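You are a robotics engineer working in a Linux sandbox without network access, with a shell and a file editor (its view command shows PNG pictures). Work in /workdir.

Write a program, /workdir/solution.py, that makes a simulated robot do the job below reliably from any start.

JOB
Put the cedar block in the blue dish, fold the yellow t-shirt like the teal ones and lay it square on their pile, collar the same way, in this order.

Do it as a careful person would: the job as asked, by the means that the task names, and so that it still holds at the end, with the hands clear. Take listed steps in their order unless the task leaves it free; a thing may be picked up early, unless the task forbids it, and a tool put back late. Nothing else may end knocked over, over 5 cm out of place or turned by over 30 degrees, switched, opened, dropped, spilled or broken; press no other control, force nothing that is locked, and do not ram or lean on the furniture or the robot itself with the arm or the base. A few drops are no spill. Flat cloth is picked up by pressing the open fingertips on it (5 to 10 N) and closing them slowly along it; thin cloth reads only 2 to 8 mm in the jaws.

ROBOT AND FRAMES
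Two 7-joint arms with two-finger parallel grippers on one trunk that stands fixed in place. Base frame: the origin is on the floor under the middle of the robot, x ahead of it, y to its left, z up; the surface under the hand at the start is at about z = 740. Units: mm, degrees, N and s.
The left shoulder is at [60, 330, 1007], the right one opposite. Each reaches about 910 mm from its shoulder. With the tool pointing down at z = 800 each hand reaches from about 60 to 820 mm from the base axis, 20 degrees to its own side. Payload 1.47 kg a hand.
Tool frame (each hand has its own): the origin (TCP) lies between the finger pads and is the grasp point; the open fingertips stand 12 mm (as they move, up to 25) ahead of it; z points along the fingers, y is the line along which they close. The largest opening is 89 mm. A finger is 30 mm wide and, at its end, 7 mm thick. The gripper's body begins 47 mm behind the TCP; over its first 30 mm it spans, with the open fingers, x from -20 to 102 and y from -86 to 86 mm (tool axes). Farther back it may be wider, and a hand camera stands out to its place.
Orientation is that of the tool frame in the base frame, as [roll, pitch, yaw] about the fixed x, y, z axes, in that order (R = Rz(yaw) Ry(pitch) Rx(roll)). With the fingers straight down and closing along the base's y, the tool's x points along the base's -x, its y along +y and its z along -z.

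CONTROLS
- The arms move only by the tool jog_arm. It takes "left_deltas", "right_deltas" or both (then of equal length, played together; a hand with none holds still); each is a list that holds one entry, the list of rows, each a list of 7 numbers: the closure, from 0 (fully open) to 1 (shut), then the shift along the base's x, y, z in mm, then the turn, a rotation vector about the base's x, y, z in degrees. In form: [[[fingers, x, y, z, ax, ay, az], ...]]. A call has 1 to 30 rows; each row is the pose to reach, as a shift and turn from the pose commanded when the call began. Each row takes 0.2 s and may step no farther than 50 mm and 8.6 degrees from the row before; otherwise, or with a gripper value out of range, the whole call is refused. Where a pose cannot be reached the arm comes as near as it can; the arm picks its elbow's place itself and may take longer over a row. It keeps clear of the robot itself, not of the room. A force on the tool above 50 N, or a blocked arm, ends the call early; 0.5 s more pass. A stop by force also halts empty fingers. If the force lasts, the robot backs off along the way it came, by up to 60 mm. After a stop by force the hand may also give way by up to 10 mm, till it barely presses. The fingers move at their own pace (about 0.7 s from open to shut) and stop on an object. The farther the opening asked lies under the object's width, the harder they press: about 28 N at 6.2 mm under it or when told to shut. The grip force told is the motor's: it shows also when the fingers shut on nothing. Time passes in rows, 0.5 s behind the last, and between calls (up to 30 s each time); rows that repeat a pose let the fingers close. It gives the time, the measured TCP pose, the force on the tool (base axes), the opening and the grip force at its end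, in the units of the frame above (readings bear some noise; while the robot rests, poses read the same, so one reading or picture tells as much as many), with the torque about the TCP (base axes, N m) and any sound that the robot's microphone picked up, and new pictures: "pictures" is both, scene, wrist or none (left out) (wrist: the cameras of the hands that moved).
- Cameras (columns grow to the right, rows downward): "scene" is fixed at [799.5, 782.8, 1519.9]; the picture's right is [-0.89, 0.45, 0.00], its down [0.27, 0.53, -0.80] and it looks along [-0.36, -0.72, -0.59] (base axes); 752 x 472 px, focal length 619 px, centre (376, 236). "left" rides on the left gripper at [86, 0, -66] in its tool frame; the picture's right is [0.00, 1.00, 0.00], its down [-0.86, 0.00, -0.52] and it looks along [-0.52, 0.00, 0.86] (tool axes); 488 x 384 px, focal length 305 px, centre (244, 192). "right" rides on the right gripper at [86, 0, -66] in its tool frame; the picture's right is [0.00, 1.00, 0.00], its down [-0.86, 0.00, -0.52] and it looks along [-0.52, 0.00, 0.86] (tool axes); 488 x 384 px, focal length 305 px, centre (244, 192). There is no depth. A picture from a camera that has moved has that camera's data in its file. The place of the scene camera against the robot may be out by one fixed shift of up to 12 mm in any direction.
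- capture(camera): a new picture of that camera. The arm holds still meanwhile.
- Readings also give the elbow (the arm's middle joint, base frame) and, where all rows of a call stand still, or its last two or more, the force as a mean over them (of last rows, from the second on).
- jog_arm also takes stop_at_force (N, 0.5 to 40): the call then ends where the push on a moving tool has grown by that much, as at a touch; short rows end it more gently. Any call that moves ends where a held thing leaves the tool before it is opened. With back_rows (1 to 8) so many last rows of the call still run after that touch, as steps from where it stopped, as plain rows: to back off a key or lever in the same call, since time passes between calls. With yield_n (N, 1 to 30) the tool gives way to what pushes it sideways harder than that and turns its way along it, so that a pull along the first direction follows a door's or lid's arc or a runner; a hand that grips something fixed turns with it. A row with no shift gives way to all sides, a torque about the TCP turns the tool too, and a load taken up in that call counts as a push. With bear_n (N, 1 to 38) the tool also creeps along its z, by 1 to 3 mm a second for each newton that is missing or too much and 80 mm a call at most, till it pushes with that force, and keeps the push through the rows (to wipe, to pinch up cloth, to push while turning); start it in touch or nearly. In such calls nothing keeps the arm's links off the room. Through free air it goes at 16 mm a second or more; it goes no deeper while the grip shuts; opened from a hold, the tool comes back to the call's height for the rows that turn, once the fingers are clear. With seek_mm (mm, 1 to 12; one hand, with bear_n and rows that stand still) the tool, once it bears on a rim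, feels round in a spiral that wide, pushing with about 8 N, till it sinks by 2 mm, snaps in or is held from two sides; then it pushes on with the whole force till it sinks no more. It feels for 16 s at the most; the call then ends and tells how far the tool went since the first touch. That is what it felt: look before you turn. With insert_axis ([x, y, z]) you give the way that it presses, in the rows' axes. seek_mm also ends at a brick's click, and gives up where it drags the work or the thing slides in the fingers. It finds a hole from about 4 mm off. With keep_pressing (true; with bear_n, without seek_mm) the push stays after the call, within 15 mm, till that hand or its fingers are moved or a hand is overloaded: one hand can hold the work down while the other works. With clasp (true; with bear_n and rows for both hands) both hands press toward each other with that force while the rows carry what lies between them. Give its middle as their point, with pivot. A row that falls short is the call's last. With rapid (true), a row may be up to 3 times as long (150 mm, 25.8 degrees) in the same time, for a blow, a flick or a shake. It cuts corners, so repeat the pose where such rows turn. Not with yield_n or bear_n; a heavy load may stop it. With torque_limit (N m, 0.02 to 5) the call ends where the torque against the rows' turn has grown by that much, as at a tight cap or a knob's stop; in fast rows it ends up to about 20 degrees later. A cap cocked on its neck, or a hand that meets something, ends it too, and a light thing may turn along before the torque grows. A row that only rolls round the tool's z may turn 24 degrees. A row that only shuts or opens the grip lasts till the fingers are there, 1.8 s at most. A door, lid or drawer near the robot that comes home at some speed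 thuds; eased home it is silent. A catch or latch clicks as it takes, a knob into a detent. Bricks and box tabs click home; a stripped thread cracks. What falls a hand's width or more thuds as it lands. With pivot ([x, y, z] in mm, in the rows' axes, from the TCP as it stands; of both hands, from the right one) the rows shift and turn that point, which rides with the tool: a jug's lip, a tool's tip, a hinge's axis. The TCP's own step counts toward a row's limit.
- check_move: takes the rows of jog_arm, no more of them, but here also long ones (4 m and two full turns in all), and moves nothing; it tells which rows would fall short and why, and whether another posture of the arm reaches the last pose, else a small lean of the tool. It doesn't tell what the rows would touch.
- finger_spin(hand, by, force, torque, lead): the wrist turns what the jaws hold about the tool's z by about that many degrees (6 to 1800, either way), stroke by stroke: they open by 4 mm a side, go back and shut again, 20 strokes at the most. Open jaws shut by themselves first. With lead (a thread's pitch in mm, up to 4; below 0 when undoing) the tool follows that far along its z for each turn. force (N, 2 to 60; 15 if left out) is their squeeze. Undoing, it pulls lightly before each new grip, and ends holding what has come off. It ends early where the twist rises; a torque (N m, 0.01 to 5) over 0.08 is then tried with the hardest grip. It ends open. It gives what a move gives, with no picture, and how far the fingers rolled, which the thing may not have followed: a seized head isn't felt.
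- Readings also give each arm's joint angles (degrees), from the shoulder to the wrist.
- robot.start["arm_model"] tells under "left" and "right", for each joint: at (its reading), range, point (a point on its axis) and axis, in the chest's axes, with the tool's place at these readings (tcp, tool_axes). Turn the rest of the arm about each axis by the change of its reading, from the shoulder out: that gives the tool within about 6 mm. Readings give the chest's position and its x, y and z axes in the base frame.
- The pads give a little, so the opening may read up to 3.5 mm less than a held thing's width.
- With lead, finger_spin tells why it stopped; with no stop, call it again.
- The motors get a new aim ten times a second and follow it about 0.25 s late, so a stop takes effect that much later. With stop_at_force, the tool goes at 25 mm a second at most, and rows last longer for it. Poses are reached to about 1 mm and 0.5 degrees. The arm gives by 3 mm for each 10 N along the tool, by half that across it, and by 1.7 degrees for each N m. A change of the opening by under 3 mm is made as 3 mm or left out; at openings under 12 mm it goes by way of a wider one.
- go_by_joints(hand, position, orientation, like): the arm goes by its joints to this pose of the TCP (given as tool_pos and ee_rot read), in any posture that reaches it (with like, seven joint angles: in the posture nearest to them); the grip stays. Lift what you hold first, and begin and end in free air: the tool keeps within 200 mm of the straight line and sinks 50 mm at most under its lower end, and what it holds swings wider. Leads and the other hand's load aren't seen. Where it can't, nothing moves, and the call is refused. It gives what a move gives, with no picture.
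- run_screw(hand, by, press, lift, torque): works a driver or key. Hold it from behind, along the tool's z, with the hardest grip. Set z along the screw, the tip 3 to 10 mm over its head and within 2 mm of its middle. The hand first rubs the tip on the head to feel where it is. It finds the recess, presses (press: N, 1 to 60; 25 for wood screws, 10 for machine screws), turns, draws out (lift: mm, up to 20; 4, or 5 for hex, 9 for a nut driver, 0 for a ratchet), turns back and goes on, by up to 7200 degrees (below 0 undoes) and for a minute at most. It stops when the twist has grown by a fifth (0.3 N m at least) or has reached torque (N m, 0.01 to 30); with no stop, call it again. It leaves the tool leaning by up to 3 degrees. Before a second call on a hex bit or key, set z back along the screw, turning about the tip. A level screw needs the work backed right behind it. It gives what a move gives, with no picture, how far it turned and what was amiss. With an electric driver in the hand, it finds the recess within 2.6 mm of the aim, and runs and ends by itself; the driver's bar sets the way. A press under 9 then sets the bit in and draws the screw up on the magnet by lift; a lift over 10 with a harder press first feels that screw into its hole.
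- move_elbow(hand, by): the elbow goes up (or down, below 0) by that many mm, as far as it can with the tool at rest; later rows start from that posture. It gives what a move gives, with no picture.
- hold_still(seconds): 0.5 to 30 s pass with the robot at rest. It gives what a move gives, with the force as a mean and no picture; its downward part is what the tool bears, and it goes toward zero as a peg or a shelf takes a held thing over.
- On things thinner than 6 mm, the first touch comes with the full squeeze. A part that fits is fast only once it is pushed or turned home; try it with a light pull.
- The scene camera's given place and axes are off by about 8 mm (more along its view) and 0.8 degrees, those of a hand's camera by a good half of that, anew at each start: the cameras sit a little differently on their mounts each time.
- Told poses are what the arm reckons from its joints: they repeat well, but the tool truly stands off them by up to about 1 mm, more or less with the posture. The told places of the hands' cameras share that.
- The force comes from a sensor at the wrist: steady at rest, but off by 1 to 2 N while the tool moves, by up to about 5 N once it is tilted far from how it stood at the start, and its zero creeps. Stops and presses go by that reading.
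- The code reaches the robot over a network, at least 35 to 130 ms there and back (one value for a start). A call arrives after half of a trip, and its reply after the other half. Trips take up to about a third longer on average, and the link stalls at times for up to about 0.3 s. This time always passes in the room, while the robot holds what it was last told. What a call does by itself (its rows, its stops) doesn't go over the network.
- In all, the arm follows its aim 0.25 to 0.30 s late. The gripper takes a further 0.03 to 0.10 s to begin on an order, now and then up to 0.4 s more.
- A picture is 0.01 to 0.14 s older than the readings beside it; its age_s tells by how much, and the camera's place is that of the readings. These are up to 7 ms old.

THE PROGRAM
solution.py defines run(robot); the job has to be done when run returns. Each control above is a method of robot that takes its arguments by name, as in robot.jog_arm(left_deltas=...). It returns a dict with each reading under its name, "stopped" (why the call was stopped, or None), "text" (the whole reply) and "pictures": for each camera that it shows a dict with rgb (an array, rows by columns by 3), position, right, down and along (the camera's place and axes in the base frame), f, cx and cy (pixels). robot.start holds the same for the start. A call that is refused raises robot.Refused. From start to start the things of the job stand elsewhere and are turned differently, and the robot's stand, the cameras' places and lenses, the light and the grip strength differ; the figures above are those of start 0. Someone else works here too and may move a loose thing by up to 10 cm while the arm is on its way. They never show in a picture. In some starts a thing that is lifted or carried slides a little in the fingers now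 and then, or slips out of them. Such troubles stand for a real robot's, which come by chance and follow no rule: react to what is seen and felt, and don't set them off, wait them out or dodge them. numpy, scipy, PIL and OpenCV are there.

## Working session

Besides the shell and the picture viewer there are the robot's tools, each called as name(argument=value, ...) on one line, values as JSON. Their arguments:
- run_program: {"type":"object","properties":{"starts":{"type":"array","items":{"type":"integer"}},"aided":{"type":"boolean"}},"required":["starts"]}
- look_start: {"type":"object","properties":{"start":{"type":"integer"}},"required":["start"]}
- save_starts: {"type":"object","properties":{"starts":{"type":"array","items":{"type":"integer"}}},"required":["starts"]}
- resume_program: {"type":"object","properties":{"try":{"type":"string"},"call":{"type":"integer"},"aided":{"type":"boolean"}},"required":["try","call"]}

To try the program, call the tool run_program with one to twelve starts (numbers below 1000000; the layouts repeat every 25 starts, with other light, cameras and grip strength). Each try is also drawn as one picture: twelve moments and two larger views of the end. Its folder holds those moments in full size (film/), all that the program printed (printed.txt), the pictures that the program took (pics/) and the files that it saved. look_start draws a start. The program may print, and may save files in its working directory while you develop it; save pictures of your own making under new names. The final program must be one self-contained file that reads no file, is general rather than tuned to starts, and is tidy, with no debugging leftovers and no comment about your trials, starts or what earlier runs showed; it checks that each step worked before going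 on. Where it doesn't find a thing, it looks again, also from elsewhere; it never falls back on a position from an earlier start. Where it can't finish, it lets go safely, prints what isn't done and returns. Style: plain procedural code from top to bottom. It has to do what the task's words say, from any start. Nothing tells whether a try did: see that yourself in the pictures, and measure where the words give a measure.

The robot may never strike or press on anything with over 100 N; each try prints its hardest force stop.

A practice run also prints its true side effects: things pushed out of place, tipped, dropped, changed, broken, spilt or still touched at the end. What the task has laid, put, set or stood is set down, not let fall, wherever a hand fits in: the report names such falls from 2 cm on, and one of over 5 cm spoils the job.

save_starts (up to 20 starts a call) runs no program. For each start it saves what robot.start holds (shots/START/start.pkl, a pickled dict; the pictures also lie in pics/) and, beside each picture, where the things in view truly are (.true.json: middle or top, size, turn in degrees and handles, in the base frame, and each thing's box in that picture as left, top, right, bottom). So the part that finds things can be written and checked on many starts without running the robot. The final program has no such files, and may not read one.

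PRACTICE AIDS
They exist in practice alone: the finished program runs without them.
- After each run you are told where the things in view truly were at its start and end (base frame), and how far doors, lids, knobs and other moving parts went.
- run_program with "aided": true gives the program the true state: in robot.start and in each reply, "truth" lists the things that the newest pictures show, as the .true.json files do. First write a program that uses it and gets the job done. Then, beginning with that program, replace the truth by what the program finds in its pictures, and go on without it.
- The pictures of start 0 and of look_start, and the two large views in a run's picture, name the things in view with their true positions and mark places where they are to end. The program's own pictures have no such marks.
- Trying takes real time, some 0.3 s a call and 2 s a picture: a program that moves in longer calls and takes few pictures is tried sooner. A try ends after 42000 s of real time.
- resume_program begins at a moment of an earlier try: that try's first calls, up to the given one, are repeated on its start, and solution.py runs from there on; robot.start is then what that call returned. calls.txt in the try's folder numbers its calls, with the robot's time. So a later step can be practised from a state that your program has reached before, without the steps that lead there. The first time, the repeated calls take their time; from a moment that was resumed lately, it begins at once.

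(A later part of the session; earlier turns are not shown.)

View /workdir/tmp/o.png

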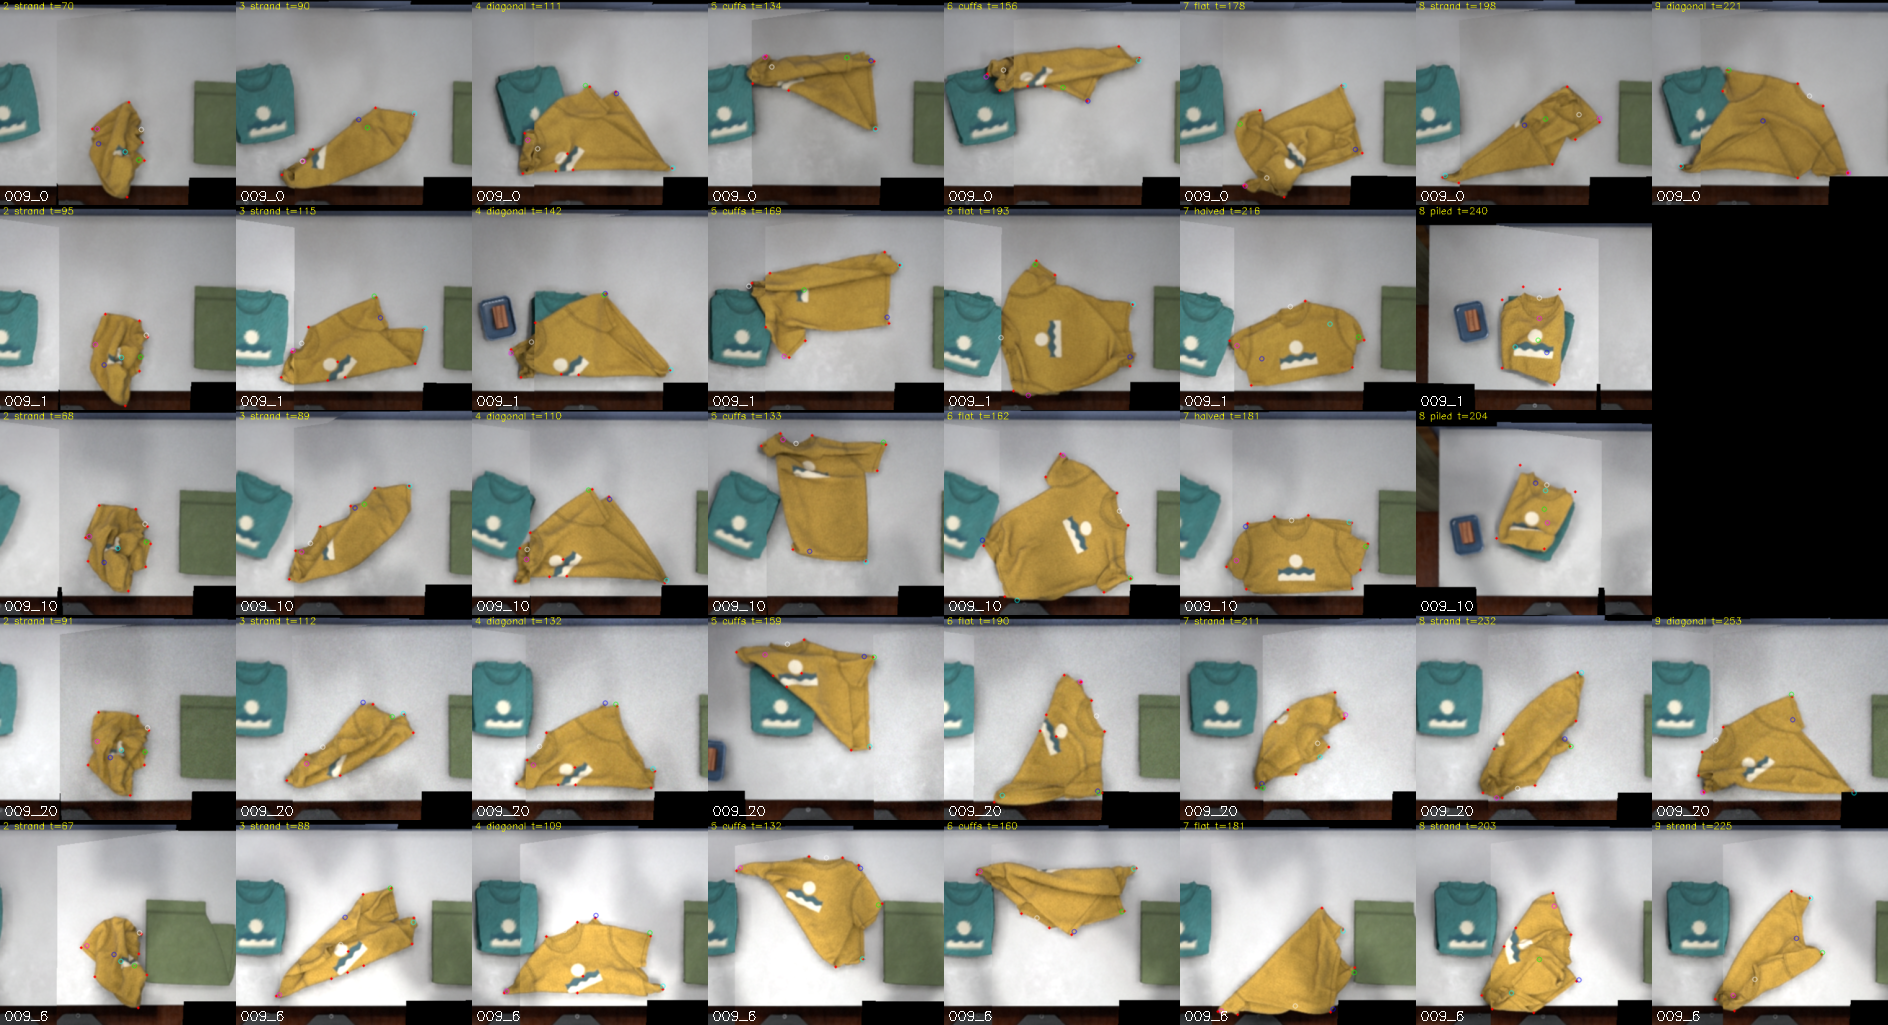

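```bash
cd /workdir; wc -l dev/core.py dev/hooks.py sim/*.py; sed -n 1,420p dev/core.py
```

```text
  1148 dev/core.py
    38 dev/hooks.py
   338 sim/cloth.py
    27 sim/go.py
    29 sim/gsec.py
   187 sim/jit.py
    34 sim/t1.py
    19 sim/t2.py
    34 sim/t3.py
    39 sim/t4.py
   267 sim/world.py
  2160 total
"""Put the cedar block in the blue dish, then fold the yellow t-shirt and lay it on the teal pile.

The shirt is opened by hanging it from its corners until it lies flat with the chest up. It is then
folded in half, and its sides are folded under as it is draped on the pile. The hand cameras look at
it after every step, and what they show decides the next one. Units: mm, degrees, N.
"""
import cv2
import numpy as np
from scipy import ndimage as ndi
from scipy.spatial.transform import Rotation as Rot

HANDS = ("left", "right")
SHOULDER = {"left": np.array([60.0, 330, 1007]), "right": np.array([60.0, -330, 1007])}
WRIST_RANGE = (230, 636)  # distances from the shoulder that the wrist can keep
CAMERA = np.array([86.0, 0, -66])  # place of a hand's camera in the tool frame
CAMERA_DIP = 31  # angle between that camera's view and the fingers
TABLE = 740.0
OPEN, PINCH_GAP = 89.0, 40.0
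SWEEP = 40  # cloth is dragged this far as it touches down and again as it is laid, so that it ends up straight
BLOCK, DISH, FOLDED = (70, 40), (130, 100), (238, 210)
CELL = 2.0  # the table is mapped from above on this grid
GRID = np.stack(np.meshgrid(np.arange(140, 1080, CELL), np.arange(-1400, 760, CELL), indexing="ij"), -1)

# Lowest hue, highest hue, least saturation and least brightness, with the table taken as white.
CEDAR, YELLOW, TEAL = (5, 31, .33, .3), (31, 60, .3, .12), (150, 196, .25, .1)
BLUE, OTHER = (200, 226, .2, .1), (60, 260, .18, .1)

# The t-shirt's pattern, measured down from the top of its collar and out from its centre line.
HALF_WIDTH, PRINT_DEPTH, FOLD_DEPTH, SIDE_FOLD, DIAGONAL = 170, 184, 236, 104, 530
MIRROR = np.array([1, -1])
SHOULDER_SEAM, CUFF, HEM = np.array([(52, 155), (153, 253), (467, HALF_WIDTH)])
HALF = np.array([(12, 0), (0, 56), SHOULDER_SEAM, CUFF, (212, 213), (200, HALF_WIDTH), HEM])
OUTLINE = np.vstack([HALF, HALF[:0:-1] * MIRROR])
RIM = np.vstack([np.linspace(p, q, 1 + int(np.hypot(*(p - q)) / 30), endpoint=False) for p, q in zip(OUTLINE, np.roll(OUTLINE, -1, axis=0))])
MIDDLE = np.array([250, 0])
SHEET = np.vstack([MIDDLE + share * (RIM - MIDDLE) for share in np.arange(1, 11) / 10])
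MOST_STEPS = 12

# The hands' way over the pile that folds both sides of the shirt under: offset toward the held side, and height.
DRAPE = [(30, 370), (30, 340), (-140, 175), (-140, 165), (-20, 85), (55, 35), (90, 14)]

arms = {}  # the robot, and each hand's pose, opening and camera corrections
room = {}  # what is known of the table and the things on it
exec(open("/workdir/dev/hooks.py").read()) #H


# ---------------------------------------------------------------- geometry

def unit(degrees):
    return np.stack([np.cos(np.radians(degrees)), np.sin(np.radians(degrees))], -1)


def azimuth(v):
    return np.degrees(np.arctan2(v[..., 1], v[..., 0]))


def length(v):
    return np.linalg.norm(v, axis=-1)


def wrap(degrees, period=360):
    return (degrees + period / 2) % period - period / 2


def shifted(origin, heading, ahead, left=0):
    """The point so far ahead of and to the left of origin, as seen along heading."""
    return origin + np.asarray(ahead)[..., None] * unit(heading) + np.asarray(left)[..., None] * unit(heading + 90)


def local(points, origin, heading):
    """How far points lie ahead of and to the left of origin."""
    return (points - origin) @ unit(heading), (points - origin) @ unit(heading + 90)


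def attitude(yaw, tilt=0):
    """Fingers down with the camera toward yaw, their tips swung that way by tilt."""
    return Rot.from_euler("xyz", [180, -tilt, yaw], degrees=True)


def fingertips(gap):
    """How far the fingertips stand ahead of the TCP."""
    return 25 - 13 * (gap / OPEN) ** 2


def overreach(offset, axis):
    """By how much the wrist leaves its range with the TCP at offset from the shoulder and the tool along axis."""
    d = offset - 247 * axis
    along = (d * axis).sum(-1)
    wrist = np.hypot(along, np.sqrt(np.maximum((d * d).sum(-1) - along ** 2, 0)) - 76)
    return np.maximum(0, np.maximum(wrist - WRIST_RANGE[1], WRIST_RANGE[0] - wrist))


def within_reach(hand, point, rot):
    """The orientation nearest to rot, leaning from or toward the shoulder, in which the hand reaches point."""
    offset = point - SHOULDER[hand]
    if overreach(offset, rot.apply([0, 0, 1])) == 0:
        return rot
    leans = np.arange(-40, 100)
    turns = Rot.from_rotvec(np.outer(leans, [*unit(azimuth(offset) - 90), 0]), degrees=True)
    return turns[int(np.argmin(100 * overreach(offset, turns.apply(rot.apply([0, 0, 1]))) + abs(leans)))] * rot


def pinch_table():
    """Best yaw, tilt and cost of a pinch with level fingertips, by distance (cm) and wanted yaw (5 degrees).

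    Angles count from the direction away from the shoulder.
    """
    yaw, tilt = (a.ravel() for a in np.meshgrid(np.arange(-140, 141, 5.), np.arange(-24, 57, 2.)))
    axis = np.column_stack([unit(yaw) * np.sin(np.radians(tilt))[:, None], -np.cos(np.radians(tilt))])
    askew = wrap(yaw - np.arange(0, 360, 5)[:, None])
    table = []
    for distance in range(0, 1000, 10):
        miss = overreach(np.array([distance, 0, TABLE + 20 - SHOULDER["left"][2]]), axis)
        cost = (askew / 12) ** 2 + (tilt / 10) ** 2 + (yaw / 80) ** 4 + np.where(miss > 0, 1000 + 10 * miss, 0)
        table.append(np.column_stack([yaw[cost.argmin(1)], tilt[cost.argmin(1)], cost.min(1)]))
    return np.array(table)


PINCHES = pinch_table()


def pinch_pose(hand, xy, yaw, either_way=True):
    """Yaw, tilt and cost of a pinch at xy that comes nearest to the wanted yaw or, if allowed, to its opposite."""
    offset = xy - SHOULDER[hand][:2]
    twist = wrap(yaw - azimuth(offset), 180 if either_way else 360)
    best = PINCHES[np.minimum(np.ceil(length(offset) / 10), 99).astype(int), np.round(twist / 5).astype(int) % 72]
    return best[..., 0] + azimuth(offset), best[..., 1], best[..., 2]


# ---------------------------------------------------------------- moving

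def note(reply):
    for hand in HANDS:
        if hand + "_tool_pos" in reply:
            arms[hand].update(at=np.array(reply[hand + "_tool_pos"], float), width=reply[hand + "_grip_width"],
                              rot=Rot.from_euler("xyz", reply[hand + "_ee_rot"], degrees=True), joints=reply[hand + "_joint angles"])
    heard(reply) #D
    return reply


def pose(hand):
    return arms[hand]["at"], arms[hand]["rot"], arms[hand]["gap"]


def deltas(rows):
    """Each hand's poses, given as (place, orientation, opening), in the form that the robot takes."""
    return {hand + "_deltas": [[[float(v) for v in (1 - gap / OPEN, *(place - arms[hand]["at"]),
                                                    *(rot * arms[hand]["rot"].inv()).as_rotvec(degrees=True))]
                                for place, rot, gap in poses]] for hand, poses in rows.items()}


def play(rows, **options):
    """One call of jog_arm."""
    reply = arms["robot"].jog_arm(**deltas(rows), **{"pictures": "none", **options})
    for hand, poses in rows.items():
        arms[hand]["gap"] = poses[-1][2]
    return note(reply)


def can_reach(stops):
    """Tells whether the arms can go through stops, each a dict of the hands' poses, clear of each other."""
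    try:
        text = arms["robot"].check_move(**deltas({h: [stop[h] for stop in stops] for h in stops[0]}))["text"]
    except arms["robot"].Refused as refusal:
        text = "fall short " + str(refusal) #D
        log("check", text) #D
        return False
    log("check", len(stops), text[:330].replace("\n", " ")) #D
    return "fall short" not in text


def between(start, goal, step):
    """Rows that take the hands from one stop to the next in a straight line, leaning where their reach asks for it."""
    def apart(a, b):
        return max(max(length(a[h][0] - b[h][0]) / step, np.degrees((a[h][1] * b[h][1].inv()).magnitude()) / 8.4) for h in goal)

    def part_way(hand, t):
        (at, rot, _), (to, end_rot, gap) = start[hand], goal[hand]
        place = at + t * (to - at)
        return place, within_reach(hand, place, Rot.from_rotvec(t * (end_rot * rot.inv()).as_rotvec()) * rot), gap
    count = int(np.ceil(max(1, apart(start, goal))))
    rows = [start]
    for t in np.arange(1, count + 1) / count:
        row, last = {h: part_way(h, t) for h in goal}, rows[-1]
        parts = int(np.ceil(max(1, apart(last, row) - .01)))
        rows += [{h: (last[h][0] + s * (row[h][0] - last[h][0]), Rot.from_rotvec(s * (row[h][1] * last[h][1].inv()).as_rotvec()) * last[h][1],
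                      row[h][2]) for h in goal} for s in np.arange(1, parts + 1) / parts]
    return rows[1:]


def move(stops, step=48, **options):
    """Go through stops, each a dict of the hands' poses. A stop that can't be reached is passed over."""
    hands = list(stops[0])
    while True:
        rows = []
        for number, stop in enumerate(stops):
            rows += [(number, row) for row in between(rows[-1][1] if rows else {h: pose(h) for h in hands}, stop, step)]
        sent = rows[:30]
        reply = play({h: [row[h] for _, row in sent] for h in hands}, **options)
        off = [max(length(row[h][0] - arms[h]["at"]) for h in hands) for _, row in sent]
        if reply["stopped"]:
            return reply
        if off[-1] < 12:
            stops = stops[rows[30][0]:] if len(rows) > 30 else []
        else:
            log("SHORT", np.argmin(off), "of", len(off), round(off[-1]), reply["text"][:300]) #D
            stops = stops[sent[int(np.argmin(off))][0] + 1:]
        if not stops:
            return reply


def grip(hands, gap):
    play({h: [(*pose(h)[:2], gap)] * 2 for h in hands})


def touch_down(hand):
    """Lower the hand slowly until it meets something; tells whether it did."""
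    at, rot, gap = pose(hand)
    for _ in range(2):
        at = arms[hand]["at"]
        if play({hand: [(at - [0, 0, 3 * k], rot, gap) for k in range(1, 31)]}, stop_at_force=3)["stopped"]:
            return True
    return False


def camera_pose(place, tilt, yaw=0):
    """The hand's pose that puts its camera at place, looking down and by tilt toward yaw."""
    rot = attitude(yaw, CAMERA_DIP + tilt)
    return np.array(place, float) - rot.apply(CAMERA), rot, OPEN


def step_aside(hand):
    move([{hand: camera_pose([430, SHOULDER[hand][1] * 1.6, 1350], 0)}])


def raise_elbows():
    """Bring an arm whose elbow has wandered to one side back into the upright posture."""
    for hand in HANDS:
        at, rot, _ = pose(hand)
        if max(abs(arms[hand]["joints"][2]), abs(arms[hand]["joints"][4])) > 65:
            toward = float(azimuth(at - SHOULDER[hand]))
            try:
                note(arms["robot"].go_by_joints(hand=hand, position=at.tolist(), orientation=rot.as_euler("xyz", degrees=True).tolist(),
                                                like=[toward, -30, 0, 100, 0, 80, toward]))
            except arms["robot"].Refused:
                step_aside(hand)


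# ---------------------------------------------------------------- seeing

def photos(stops):
    """Move, and take a picture with each hand that moved, corrected for its camera's colour cast and mount."""
    reply = move(stops + stops[-1:], pictures="wrist")
    shots = {}
    for hand in stops[0]:
        shot = dict(reply["pictures"].get(hand) or arms["robot"].capture(camera=hand)["pictures"][hand])
        keep(hand, shot, reply) #D
        rgb = cv2.GaussianBlur(shot["rgb"].astype("f4"), (0, 0), .6) + 1
        if "grey" not in arms[hand]:
            grey = rgb[rgb.min(2) > .68 * rgb.max(2)]
            arms[hand]["grey"] = np.median(grey[grey.sum(1) >= np.percentile(grey.sum(1), 60)], axis=0)
        shot["rgb"] = rgb / arms[hand]["grey"]
        shot["position"] = shot["position"] + arms[hand]["mount"] @ np.array([shot["down"], shot["right"]])
        shots[hand] = shot
    return shots


def top_view(shots, z):
    """Hue, saturation and brightness over GRID at height z; zero where nothing is seen."""
    view, best = np.zeros((*GRID.shape[:2], 3), "f4"), np.zeros(GRID.shape[:2])
    for shot in shots:
        ray = np.dstack([GRID, np.full(best.shape, z)]) - shot["position"]
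        depth = np.maximum(ray @ shot["along"], 1)
        u, v = (shot[c] - .5 + shot["f"] * (ray @ shot[axis]) / depth for c, axis in (("cx", "right"), ("cy", "down")))
        rows, columns = shot["rgb"].shape[:2]
        beside_fingers = (v < shot["cy"] + 44) | (abs(u - shot["cx"]) < 100)
        worth = np.minimum(np.minimum(u, columns - 1 - u), 8 * np.minimum(v, rows - 1 - v)) * beside_fingers
        view[worth > best] = cv2.remap(shot["rgb"], u.astype("f4"), v.astype("f4"), cv2.INTER_LINEAR)[worth > best]
        best = np.maximum(best, worth)
    return cv2.cvtColor(view, cv2.COLOR_RGB2HSV)


def coloured(view, colour):
    return (view[..., 0] > colour[0]) & (view[..., 0] < colour[1]) & (view[..., 1] > colour[2]) & (view[..., 2] > colour[3])


def pale(view, saturation):
    return (view[..., 1] < saturation) & (view[..., 2] > .4)


def blobs(mask):
    """The few largest patches of a mask."""
    labels, _ = ndi.label(ndi.binary_opening(mask))
    return [labels == 1 + k for k in np.argsort(-np.bincount(labels.ravel())[1:])[:4]]


def patches(view, colour, margin=5):
    """The largest patches of a colour that lie at least margin inside the table's edge, with their holes filled."""
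    mask = ndi.binary_opening(coloured(view, colour) & (room["inside"] > margin))
    return [ndi.binary_fill_holes(blob) for blob in blobs(ndi.binary_closing(mask, iterations=3))] or [mask]


def area(mask):
    return mask.sum() * CELL ** 2


def distance_from(mask):
    """A chart of the distance from a mask, negative inside it."""
    return (ndi.distance_transform_edt(~mask) - ndi.distance_transform_edt(mask)) * CELL


def at_points(chart, points):
    """The values of a chart over GRID at these points."""
    index = np.clip(np.round((points - GRID[0, 0]) / CELL).astype(int), 0, np.array(chart.shape) - 1)
    return chart[index[..., 0], index[..., 1]]


def rectangle(mask):
    """Centre, direction of the long side, length and width of the least rectangle round a mask."""
    centre, size, angle = cv2.minAreaRect(GRID[mask].astype("f4"))
    return np.array(centre), angle + 90 * (size[1] > size[0]), max(size), min(size)


def find_box(shots, colour, z, sides, near=None):
    """Centre and direction of the thing of this colour that shows with about these sides; of several, the nearest."""
    found = []
    for mask in patches(top_view(shots, z), colour, 20):
        if area(mask) > .4 * sides[0] * sides[1]:
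            centre, angle, long, short = rectangle(mask)
            log("box", colour[0], centre.round(), round(angle), round(long), round(short)) #D
            if abs(long - sides[0]) < 25 and abs(short - sides[1]) < 20:
                found.append((centre, angle))
    return min(found, key=lambda box: 0 if near is None else length(box[0] - near), default=None)


def find_print(view, garment):
    """Centre of the print's white band and the direction of the collar, if the print lies flat and in full view."""
    white = [GRID[b] for b in blobs(pale(view, .28) & ndi.binary_erosion(garment, iterations=4))[:2]]
    if len(white) < 2 or len(white[1]) * CELL ** 2 < 600:
        return None
    band, sun = sorted(white, key=lambda points: -np.trace(np.cov(points.T)))
    centre = band.mean(0)
    heading = azimuth(np.linalg.eigh(np.cov(band.T))[1][:, 0])
    heading += 180 * (local(sun.mean(0), centre, heading)[0] < 0)
    up, aside = local(sun.mean(0), centre, heading)
    log("print", centre.round(), round(wrap(heading), 1), "sun", round(up), round(aside), "band", np.ptp(local(band, centre, heading), axis=1).round(), len(band) * 4, len(sun) * 4) #D
    if 36 < up < 66 and abs(aside) < 12 and np.ptp(local(band, centre, heading)[1]) > 88:
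        return centre, wrap(heading)
    return None


def corners(shirt):
    """The corners of the shirt's outline, each as (place, outward azimuth, sharpness); a straight edge would score 0.5."""
    disc = cv2.getStructuringElement(cv2.MORPH_ELLIPSE, (41, 41)).astype("f4")
    sharp = (1 - cv2.filter2D(shirt.astype("f4"), -1, disc / disc.sum())) * shirt
    points, found = GRID[shirt], []
    while sharp.max() > .58:
        place = GRID.reshape(-1, 2)[sharp.argmax()]
        found.append((place, azimuth(place - points[length(points - place) < 55].mean(0)), sharp.max()))
        sharp[length(GRID - place) < 55] = 0
    return found


def cover(shirt, origin, heading, ahead, left):
    """The share of a rectangle, given by its ranges ahead and to the left of origin, that the shirt covers."""
    return at_points(shirt, shifted(origin, heading, *np.meshgrid(np.linspace(*ahead, 15), np.linspace(*left, 15)))).mean()


# ---------------------------------------------------------------- the room

def unfold_arms():
    """Bring both arms into an elbow-up posture with the cameras in front."""
    for hand, place, like in (("left", [400, 480, 1100], [-15, -30, 0, 110, 0, 80, 0]),
                              ("right", [430, -380, 1130], [-5, -35, 0, 115, 0, 70, 0])):
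        note(arms["robot"].go_by_joints(hand=hand, position=place, orientation=[180, 0, 0], like=like))


def calibrate_cameras():
    """Turn each camera about the vertical: how far the table seems to shift tells the error of its mount."""
    yaws = (-35, 35)
    pairs = [photos([{"left": camera_pose([450, 220, 1350], 8, yaw), "right": camera_pose([450, -480, 1350], 8, yaw)}])
             for yaw in yaws]
    for hand in HANDS:
        views = [top_view([pair[hand]], TABLE) for pair in pairs]
        both = ndi.binary_erosion((views[0][..., 2] > 0) & (views[1][..., 2] > 0), iterations=16)
        window = ndi.gaussian_filter(both.astype("f4"), 6)
        charts = [ndi.gaussian_laplace(view[..., 2], 2) * window for view in views]
        match = cv2.matchTemplate(np.pad(charts[1], 12), charts[0], cv2.TM_CCORR)
        shift = (np.array(np.unravel_index(ndi.zoom(match, 97 / 25).argmax(), (97, 97))) / 4 - 12) * CELL
        turned = [np.column_stack([unit(yaw), unit(yaw + 90)]) for yaw in yaws]
        arms[hand]["mount"] = np.linalg.solve(turned[1] - turned[0], shift)
        log("mount", hand, arms[hand]["mount"].round(1)) #D


def overview(y, x=None):
    """Pictures from high above with one camera over y and the other one beside it."""
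    x = np.clip(room["front"] + 120, 420, 510) if x is None else x
    tilt = np.clip(azimuth(np.array([660, room.get("back", 1000) + 15 - x])) - 32, -4, 14)
    ys = {"left": y, "right": min(y - 410, -200)} if y > -20 else {"left": max(y + 410, 40), "right": max(y, -720)}
    clear = {h: (arms[h]["at"] + [0, 0, 60 * (arms[h]["at"][2] < TABLE + 200)], *pose(h)[1:]) for h in HANDS}
    shots = photos([clear, {h: camera_pose([x, ys[h], 1400], tilt) for h in HANDS}])
    raise_elbows()
    return list(shots.values())


def map_table(shots):
    """Find the table's edges; tells whether it was seen."""
    found = blobs(pale(top_view(shots, TABLE), .12))
    if not found or area(found[0]) < 2e5:
        return False
    points = GRID[found[0]]
    low, high = np.percentile(points, .15, axis=0), np.percentile(points, 99.85, axis=0)
    room.update(front=low[0], back=high[0], inside=np.minimum(GRID - low, high - GRID).min(2))
    log("table", low, high) #D
    return True


def map_things(shots):
    """Find the pile, and how far each place on the table is from the things that stay there."""
    if not map_pile(shots):
```

```bash
cd /workdir; sed -n 420,790p dev/core.py
```

```text
    if not map_pile(shots):
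        return False
    view = top_view(shots, TABLE + 12)
    others = coloured(view, OTHER) & ~patches(view, YELLOW)[0] & (room["inside"] > 10) & (room["from_pile"] > 30)
    taken = (room["from_pile"] <= 0) | ndi.binary_opening(others, iterations=3)
    room["free"] = distance_from(taken)
    return True


def search(found, places):
    """Look from one place after another until found(pictures) gives something; the pictures add up."""
    shots = []
    for place in places:
        shots = overview(*place) + shots
        result = found(shots)
        if result:
            return result
    return None


def surface(xy, margin):
    """The height of what lies within margin of xy."""
    if at_points(room["from_pile"], xy) < margin:
        return room["pile_top"]
    return TABLE + 16 * (at_points(room["free"], xy) < margin)


# ---------------------------------------------------------------- the block

def block_and_dish(shots):
    """The block, the dish and whether the block lies on the pile."""
    block, dish = find_box(shots, CEDAR, room["pile_top"] + 10, BLOCK), find_box(shots, BLUE, TABLE + 14, DISH)
    pile = GRID[patches(top_view(shots, room["pile_top"]), TEAL)[0]]
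    on_pile = bool(block) and (length(pile - block[0]) < 55).sum() * CELL ** 2 > 3000
    if not on_pile:
        block = find_box(shots, CEDAR, TABLE + 14, BLOCK)
    return (block, dish, on_pile) if block and dish else None


def block_grip(block, dish):
    """The easiest way to take the block and to set it along the dish: hand, yaw from its length, tilt, yaw in the dish."""
    ways = []
    for hand in HANDS:
        offsets = [np.array([*xy, z]) - SHOULDER[hand] for xy, z in ((block[0], TABLE + 55), (dish[0], TABLE + 25))]
        for turn in (0, 90, 180, 270):
            for askew in (0, -20, 20):
                yaws = (block[1] + turn, block[1] + wrap(dish[1] - block[1], 180) + turn + askew)
                twist = max(abs(wrap(yaw - azimuth(offset))) for yaw, offset in zip(yaws, offsets))
                for tilt in range(-20, 46, 5):
                    miss = sum(overreach(offset, attitude(yaw, tilt).apply([0, 0, 1])) for yaw, offset in zip(yaws, offsets))
                    cost = 5 * miss + abs(tilt) + abs(askew) / 2 + turn % 180 / 4 + twist / 20 + max(0, twist - 120)
                    ways.append((cost, hand, turn, tilt, turn + askew))
    return min(ways)[1:]


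def peek(hand, point, rot, gap):
    """A close picture of point, from a little way back along the fingers."""
    place = np.array(point) - rot.apply([17, 0, 174])
    return list(photos([{hand: (place, rot, gap)}]).values())


def home_in(hand, thing, colour, z, sides, turn, tilt):
    """Look closely at a thing until it is seen where it was last taken to be; gives its centre and direction."""
    for _ in range(4):
        seen = find_box(peek(hand, [*thing[0], z], attitude(thing[1] + turn, tilt), arms[hand]["gap"]), colour, z, sides, thing[0])
        if seen is None:
            return None
        moved = length(seen[0] - thing[0])
        thing = (seen[0], thing[1] + wrap(seen[1] - thing[1], 180))
        if moved < 20:
            return thing
    return None


def find_dish_holding(hand, dish, turn, tilt):
    """Home in on the dish, with wider looks round its last place if it has been moved away."""
    for step in ([0, 0], [0, 90], [0, -90], [90, 0], [-90, 0]):
        seen = home_in(hand, (dish[0] + step, dish[1]), BLUE, TABLE + 14, DISH, turn, tilt)
        if seen:
            return seen
    return None


def carry_block(block, dish, on_pile):
    """One attempt at taking the block and setting it down in the dish."""
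    hand, turn, tilt, turn_in_dish = block_grip(block, dish)
    log("block grip", hand, turn, tilt, turn_in_dish) #D
    step_aside(HANDS[hand == "left"])
    width = BLOCK[0] if turn % 180 else BLOCK[1]
    gap = arms[hand]["gap"] = min(width + 26, OPEN)
    under = room["pile_top"] if on_pile else TABLE
    block = home_in(hand, block, CEDAR, under + 12, BLOCK, turn, tilt)
    if block is None:
        return
    rot = attitude(block[1] + turn, tilt)
    aim = np.array([*block[0], under + 8]) - rot.apply([0, 0, 20])
    move([{hand: (aim + [0, 0, 40], rot, gap)}])
    if not touch_down(hand):
        return
    felt = arms[hand]["at"][2] + rot.apply([-15 * np.sign(tilt), 0, fingertips(gap)])[2]
    log("felt", felt) #D
    taken_at = arms[hand]["at"] + [0, 0, fingertips(width) - fingertips(gap) + 3]
    move([{hand: (taken_at, rot, gap)}])
    grip([hand], width - 12)
    if abs(arms[hand]["width"] - width + 2) > 5:
        grip([hand], gap)
        return
    if on_pile:
        room["pile_top"] = felt
    move([{hand: (taken_at + [0, 0, 45], rot, width - 12)}])
    dish = find_dish_holding(hand, (dish[0], block[1] + wrap(dish[1] - block[1], 180)), turn_in_dish, tilt)
    if dish:
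        rot = attitude(dish[1] + turn_in_dish, tilt)
        aim = np.array([*dish[0], TABLE + 8]) - rot.apply([0, 0, 20])
    move([{hand: (aim + [0, 0, 35], rot, width - 12)}])
    if arms[hand]["width"] > width - 8:
        touch_down(hand)
    grip([hand], width + 10)


def put_block_in_dish():
    for attempt in range(6):
        seen = search(block_and_dish, [(room["dish"][1] - 100,), (-150,), (420,), (150, 560), (-450,)])
        if seen is None:
            return False
        block, dish, _ = seen
        room["dish"] = dish[0]
        ahead, left = local(block[0], *dish)
        log("block in dish?", round(ahead), round(left)) #D
        if abs(ahead) < 24 and abs(left) < 17 and abs(wrap(block[1] - dish[1], 180)) < 40:
            return True
        if attempt < 5:
            carry_block(*seen)
    return False


# ---------------------------------------------------------------- handling cloth

def pinch_cost(hand, xy, yaw, either_way=True):
    """How awkward a pinch at xy is: for reach, for the table's edges and for things under the fingers or the hand."""
    _, tilt, cost = pinch_pose(hand, xy, yaw, either_way)
    behind = shifted(xy, azimuth(xy - SHOULDER[hand][:2]), -70)
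    return (cost + np.clip(50 - at_points(room["free"], xy), 0, 45) ** 2 / 20
            + np.maximum(0, 40 - at_points(room["inside"], xy)) ** 2 / 10
            + np.maximum(0, xy[..., 0] + 125 - tilt - room["back"]) ** 2 / 10
            + (tilt > 36) * np.maximum(0, 50 - at_points(room["from_pile"], behind)))


def pair_cost(left, right):
    """How awkward it is to pinch these two spots, with the jaws closing square to the line between them."""
    line = azimuth(left - right)
    return pinch_cost("left", left, line) + pinch_cost("right", right, line) + (wrap(line - 90) / 65) ** 4


def carry_cost(hand, xy, z):
    """How awkward it is to hold cloth at this place."""
    far = np.hypot(length(xy - SHOULDER[hand][:2]), z - SHOULDER[hand][2])
    return ((np.maximum(0, far - 760) / 35) ** 2 + 30 * np.maximum(0, far - 890) + (np.maximum(0, 340 - far) / 20) ** 2
            + 5 * np.maximum(0, xy[..., 0] + 115 - room["back"]) + 5 * np.maximum(0, 205 - xy[..., 0]))


def grasp_at(hand, spot, inward, yaw, either_way=True, least_tilt=-90):
    """A planned pinch. Its tip is the point of the fingertips, in the tool frame, that meets the cloth."""
    yaw, tilt, _ = pinch_pose(hand, spot, yaw, either_way)
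    tilt = max(tilt, least_tilt)
    return dict(spot=spot, inward=inward, yaw=yaw, tilt=tilt, tip=np.array([np.clip(-.8 * tilt, -12, 12), 0, 24]))


def approach(grasps):
    """The stops that bring the open fingertips down to just over the cloth."""
    rots = {h: attitude(g["yaw"], g["tilt"]) for h, g in grasps.items()}
    return [{h: (np.array([*g["spot"], surface(g["spot"], 50) + height]) - rots[h].apply(g["tip"]), rots[h], PINCH_GAP)
             for h, g in grasps.items()} for height in (115, 24, 4)]


def held_point(hand, tip):
    return (arms[hand]["at"] + arms[hand]["rot"].apply(tip))[:2]


def pinch(grasps):
    """Pinch the cloth as planned, and again further inward where a hand comes up empty; tells whether all hold it."""
    empty = list(grasps)
    for _ in range(3):
        log("pinch", {h: (g["spot"].round(), round(g["yaw"]), g["tilt"]) for h, g in grasps.items() if h in empty}) #D
        move(approach({h: grasps[h] for h in empty}))
        rows = {}
        for hand in empty:
            if surface(grasps[hand]["spot"], 50) > surface(grasps[hand]["spot"], -10):
                touch_down(hand)
            # The finger on the other hand's side stays put, so that the cloth between the hands isn't strained.
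            at, rot, _ = pose(hand)
            line = sum(g["spot"] - grasps[hand]["spot"] for g in grasps.values())
            jaws = rot.apply([0, 1, 0])
            slide = jaws * (jaws[:2] @ line) / max(length(line), 1) * PINCH_GAP / 2
            rows[hand] = [(at + t * slide, rot, (1 - t) * PINCH_GAP) for t in (0, .25, .5, .75, 1, 1)]
        play(rows, bear_n=6)
        empty = [h for h in empty if arms[h]["width"] < 1]
        if not empty:
            for hand, grasp in grasps.items():
                grasp["spot"] = held_point(hand, grasp["tip"])
            return True
        let_go(empty)
        for hand in empty:
            grasps[hand]["spot"] = shifted(grasps[hand]["spot"], grasps[hand]["inward"], 12)
    let_go([h for h in grasps if h not in empty])
    return False


def let_go(hands):
    if hands:
        opened = {h: (*pose(h)[:2], PINCH_GAP + 5) for h in hands}
        move([opened, opened, {h: (at - rot.apply([0, 0, 35]) + [0, 0, 35], rot, gap) for h, (at, rot, gap) in opened.items()}])


def holds(hands):
    return all(arms[h]["width"] > .8 for h in hands)


def hold_of(grasps, slack=0, lean=24):
    """The middle between the hands, the heading square to their line, and each hand's grasp as seen in that frame.

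    A hand keeps its tilt only where that takes its wrist away from the other hand.
    """
    spots = [grasps[h]["spot"] for h in HANDS if h in grasps]
    middle, heading = np.mean(spots, axis=0), wrap(azimuth(spots[0] - spots[-1]) - 90) if len(spots) > 1 else 0
    hold = {}
    for hand, g in grasps.items():
        left = local(g["spot"], middle, heading)[1]
        away = g["tilt"] * (unit(g["yaw"]) @ (middle - g["spot"])) > 0
        hold[hand] = dict(left=left - np.sign(left) * slack / 2, yaw=g["yaw"] - heading, tilt=min(g["tilt"], 35) * away, tip=g["tip"], lean=lean)
    return middle, heading, hold


def holding(hold, middle, heading, z):
    """The stop at which the fingertips of a hold stand about middle, at height z.

    Where one hand is behind the other, each leans to its own side.
    """
    stop = {}
    for hand, g in hold.items():
        point = np.array([*shifted(middle, heading, 0, g["left"]), z[hand] if isinstance(z, dict) else z])
        lean = g["lean"] * np.sign(g["left"]) * np.sin(np.radians(heading))
        rot = Rot.from_rotvec([*lean * unit(heading + 90), 0], degrees=True) * attitude(heading + g["yaw"], g["tilt"])
        rot = within_reach(hand, point - within_reach(hand, point, rot).apply(g["tip"]), rot)
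        stop[hand] = (point - rot.apply(g["tip"]), rot, 0)
    return stop


def swing(hold, start, goal):
    """Stops that carry a hold from start to goal, each (middle, heading, height), keeping the hands' distance."""
    count = 1 + int(abs(goal[1] - start[1]) / 30)
    return [holding(hold, *(a + (b - a) * k / count for a, b in zip(start, goal))) for k in range(count + 1)]


def hanging(points, a, b):
    """How far points of the pattern lie toward a from the middle, and how deep they hang, when it is held at a and b."""
    along, across = local(points, (a + b) / 2, azimuth(a - b))
    return along, abs(across)


def plan_lays(held, drop, body, next_cost, senses):
    """Ways to lay down cloth that hangs by drop, so that it lies clear and can be taken next; the best come first.

    The hands move while they sink, and the cloth's low end stays where it touched. Places on the cloth are given
    as (left, depth): body lists some, and next_cost is handed a function that puts them on the table. A way is
    (cost, place of the low end, heading, the sense in which that end lies from the hands along it, the hands' run).
    """
    _, held_heading, hold = held
    ends = GRID[::12, ::12][(room["inside"][::12, ::12] > 20) & (abs(GRID[::12, ::12, 1] - room["work_y"]) < 420)]
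    clutter = (np.clip(15 - room["free"], 0, 60) + 6 * np.clip(20 - room["from_pile"], 0, 40) + 10 * np.maximum(0, 130 - length(GRID - room["dish"]))
               + 2 * np.maximum(0, 15 - room["inside"]))
    plans = []
    for heading in range(-100, 101, 10):
        turn = heading * (len(hold) > 1)
        for sense, reluctance in senses.items():
            for run in (drop + SWEEP, drop, .8 * drop):
                def spot(left, depth):
                    return shifted(ends, heading, -sense * min(max(drop, run) - depth, run), left)
                cost = reluctance + (drop + SWEEP - run) ** 2 / 250 + (turn / 70) ** 4 + ((turn - held_heading) / 90) ** 4 + next_cost(spot)
                for hand, g in hold.items():
                    start, finish = shifted(ends, heading, sense * SWEEP, g["left"]), spot(g["left"], 0)
                    twist = np.maximum(*(abs(turn + g["yaw"] - azimuth(xy - SHOULDER[hand][:2])) for xy in (start, finish)))
                    cost = (cost + carry_cost(hand, start, TABLE + drop + 30) + carry_cost(hand, finish, TABLE + 40)
                            + np.maximum(0, twist - 130) ** 2 / 20 + np.clip(45 - at_points(room["from_pile"], finish), 0, 45) / 2
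                            + np.maximum(0, 25 - at_points(room["inside"], finish)) ** 2 / 40)
                cost = cost + sum(at_points(clutter, spot(*place)) for place in body) / len(body)
                plans.append((cost.min(), ends[cost.argmin()], heading, sense, run))
    return sorted(plans, key=lambda plan: plan[0])


def lay_stops(held, drop, plan):
    """The stops that lift the cloth until it hangs free, and those that lay it down as planned."""
    (middle, held_heading, hold), (_, end, heading, sense, run) = held, plan
    turn = heading * (len(hold) > 1)
    rise = 150 if len(hold) > 1 else 330
    lift = swing(hold, (middle, held_heading, TABLE + rise), (shifted(end, heading, sense * SWEEP), turn, TABLE + drop + 40))
    low = {h: surface(shifted(end, heading, -sense * run, g["left"]), 65) + 16 for h, g in hold.items()}
    return lift, [holding(hold, shifted(end, heading, -sense * back), turn, {h: max(low[h], TABLE + drop - sunk) for h in hold})
                  for back, sunk in ((-SWEEP, -8), (35, 40), (run / 2, run / 2), (run, run), (run, drop))]


def spanning(held, span):
    return *held[:2], {h: dict(g, left=np.sign(g["left"]) * span / 2) for h, g in held[2].items()}


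def lay_out(grasps, drop, plan, span=0, pause=0):
    """Lift the pinched cloth, draw it taut (to span at most) and lay it down; tells whether the hands kept hold of it."""
    log("plan", *plan) #D
    held = hold_of(grasps)
    lift, _ = lay_stops(held, drop, plan)
    move(lift + lift[-1:] * pause)
    if holds(grasps) and span > 2 * held[2][min(grasps)]["left"] + 10:
        reply = move(lay_stops(spanning(held, span), drop, plan)[0][-1:], step=10, stop_at_force=4)
        reached = length(held_point("left", grasps["left"]["tip"]) - held_point("right", grasps["right"]["tip"]))
        log("taut", round(2 * held[2]["left"]["left"]), round(reached), round(span), bool(reply["stopped"])) #D
        held = spanning(held, reached - 8 * bool(reply["stopped"]))
    glance("hang") #D
    stops = lay_stops(held, drop, plan)[1]
    if move(stops, step=42)["stopped"]:
        move(stops[-1:])
    kept = holds(grasps)
    _, end, heading, sense, run = plan
    room.update(let_go_at={h: held_point(h, g["tip"]) for h, g in grasps.items()}, sense=sense,
                shirt_y=shifted(end, heading, -sense * run / 2)[1])
    let_go(list(grasps))
    return kept


def pinch_pair(left, right):
    """Pinches for two picks, with the jaws square to their line or else with each hand leaning to its own shoulder."""
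    picks, line = dict(zip(HANDS, (left, right))), azimuth(left[0] - right[0])
    near = min(HANDS, key=lambda h: picks[h][0][0])
    for leaning in ([], [near], HANDS):
        grasps = {h: grasp_at(h, spot, inward, azimuth(spot - SHOULDER[h][:2]) - 20 * np.sign(SHOULDER[h][1]), False, 30) if h in leaning
                  else grasp_at(h, spot, inward, line) for h, (spot, inward, _) in picks.items()}
        if can_reach(approach(grasps)):
            return grasps
    return None


def hang(name, picks, following, lead=None, face=0, drop=None, stretch=25):
    """Lift the shirt at two picks, each (spot, inward azimuth, point of the pattern), and lay it down afresh.

    following costs the next pinches, given a function that puts points of the pattern on the table. The face that is
    uppermost toward lead stays so if face is positive and goes under if it is negative; its size tells how much that
    matters. Gives the step's name or "lost", or None if the arms can't do it.
    """
    ways = []
    for left, right in (picks, picks[::-1]):
        awkward = pair_cost(left[0], right[0])
        grasps = awkward < 300 and pinch_pair(left, right)
        if not grasps:
            continue
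        span = max(length(left[0] - right[0]), length(left[2] - right[2]) * (stretch > 0))
        held = spanning(hold_of(grasps), span)
        body = np.column_stack(hanging(SHEET, left[2], right[2]))
        depth = drop or body[:, 1].max()
        body = np.unique(np.round(body / 60), axis=0) * 60
        sense = 1 if lead is None else int(np.sign(local(lead, *held[:2])[0] * (face or 1)))
        plans = plan_lays(held, depth, body, lambda spot: following(lambda point: spot(*hanging(point, left[2], right[2]))),
                          {sense: 0, -sense: abs(face)})
        ways += [(awkward / 2 + plan[0], grasps, held, depth, plan, span) for plan in plans]
    tried = []
    for cost, grasps, held, depth, plan, span in sorted(ways, key=lambda way: way[0]):
        if cost > 500 or len(tried) == 12:
            break
        if any(other is grasps and sense == plan[3] and abs(heading - plan[2]) < 10 for other, heading, sense in tried):
            continue
        tried.append((grasps, *plan[2:4]))
        log(name, "cost", round(cost), "held", round(held[1]), "drop", round(depth), plan) #D
        if can_reach(approach(grasps) + sum(lay_stops(held, depth, plan), [])):
```

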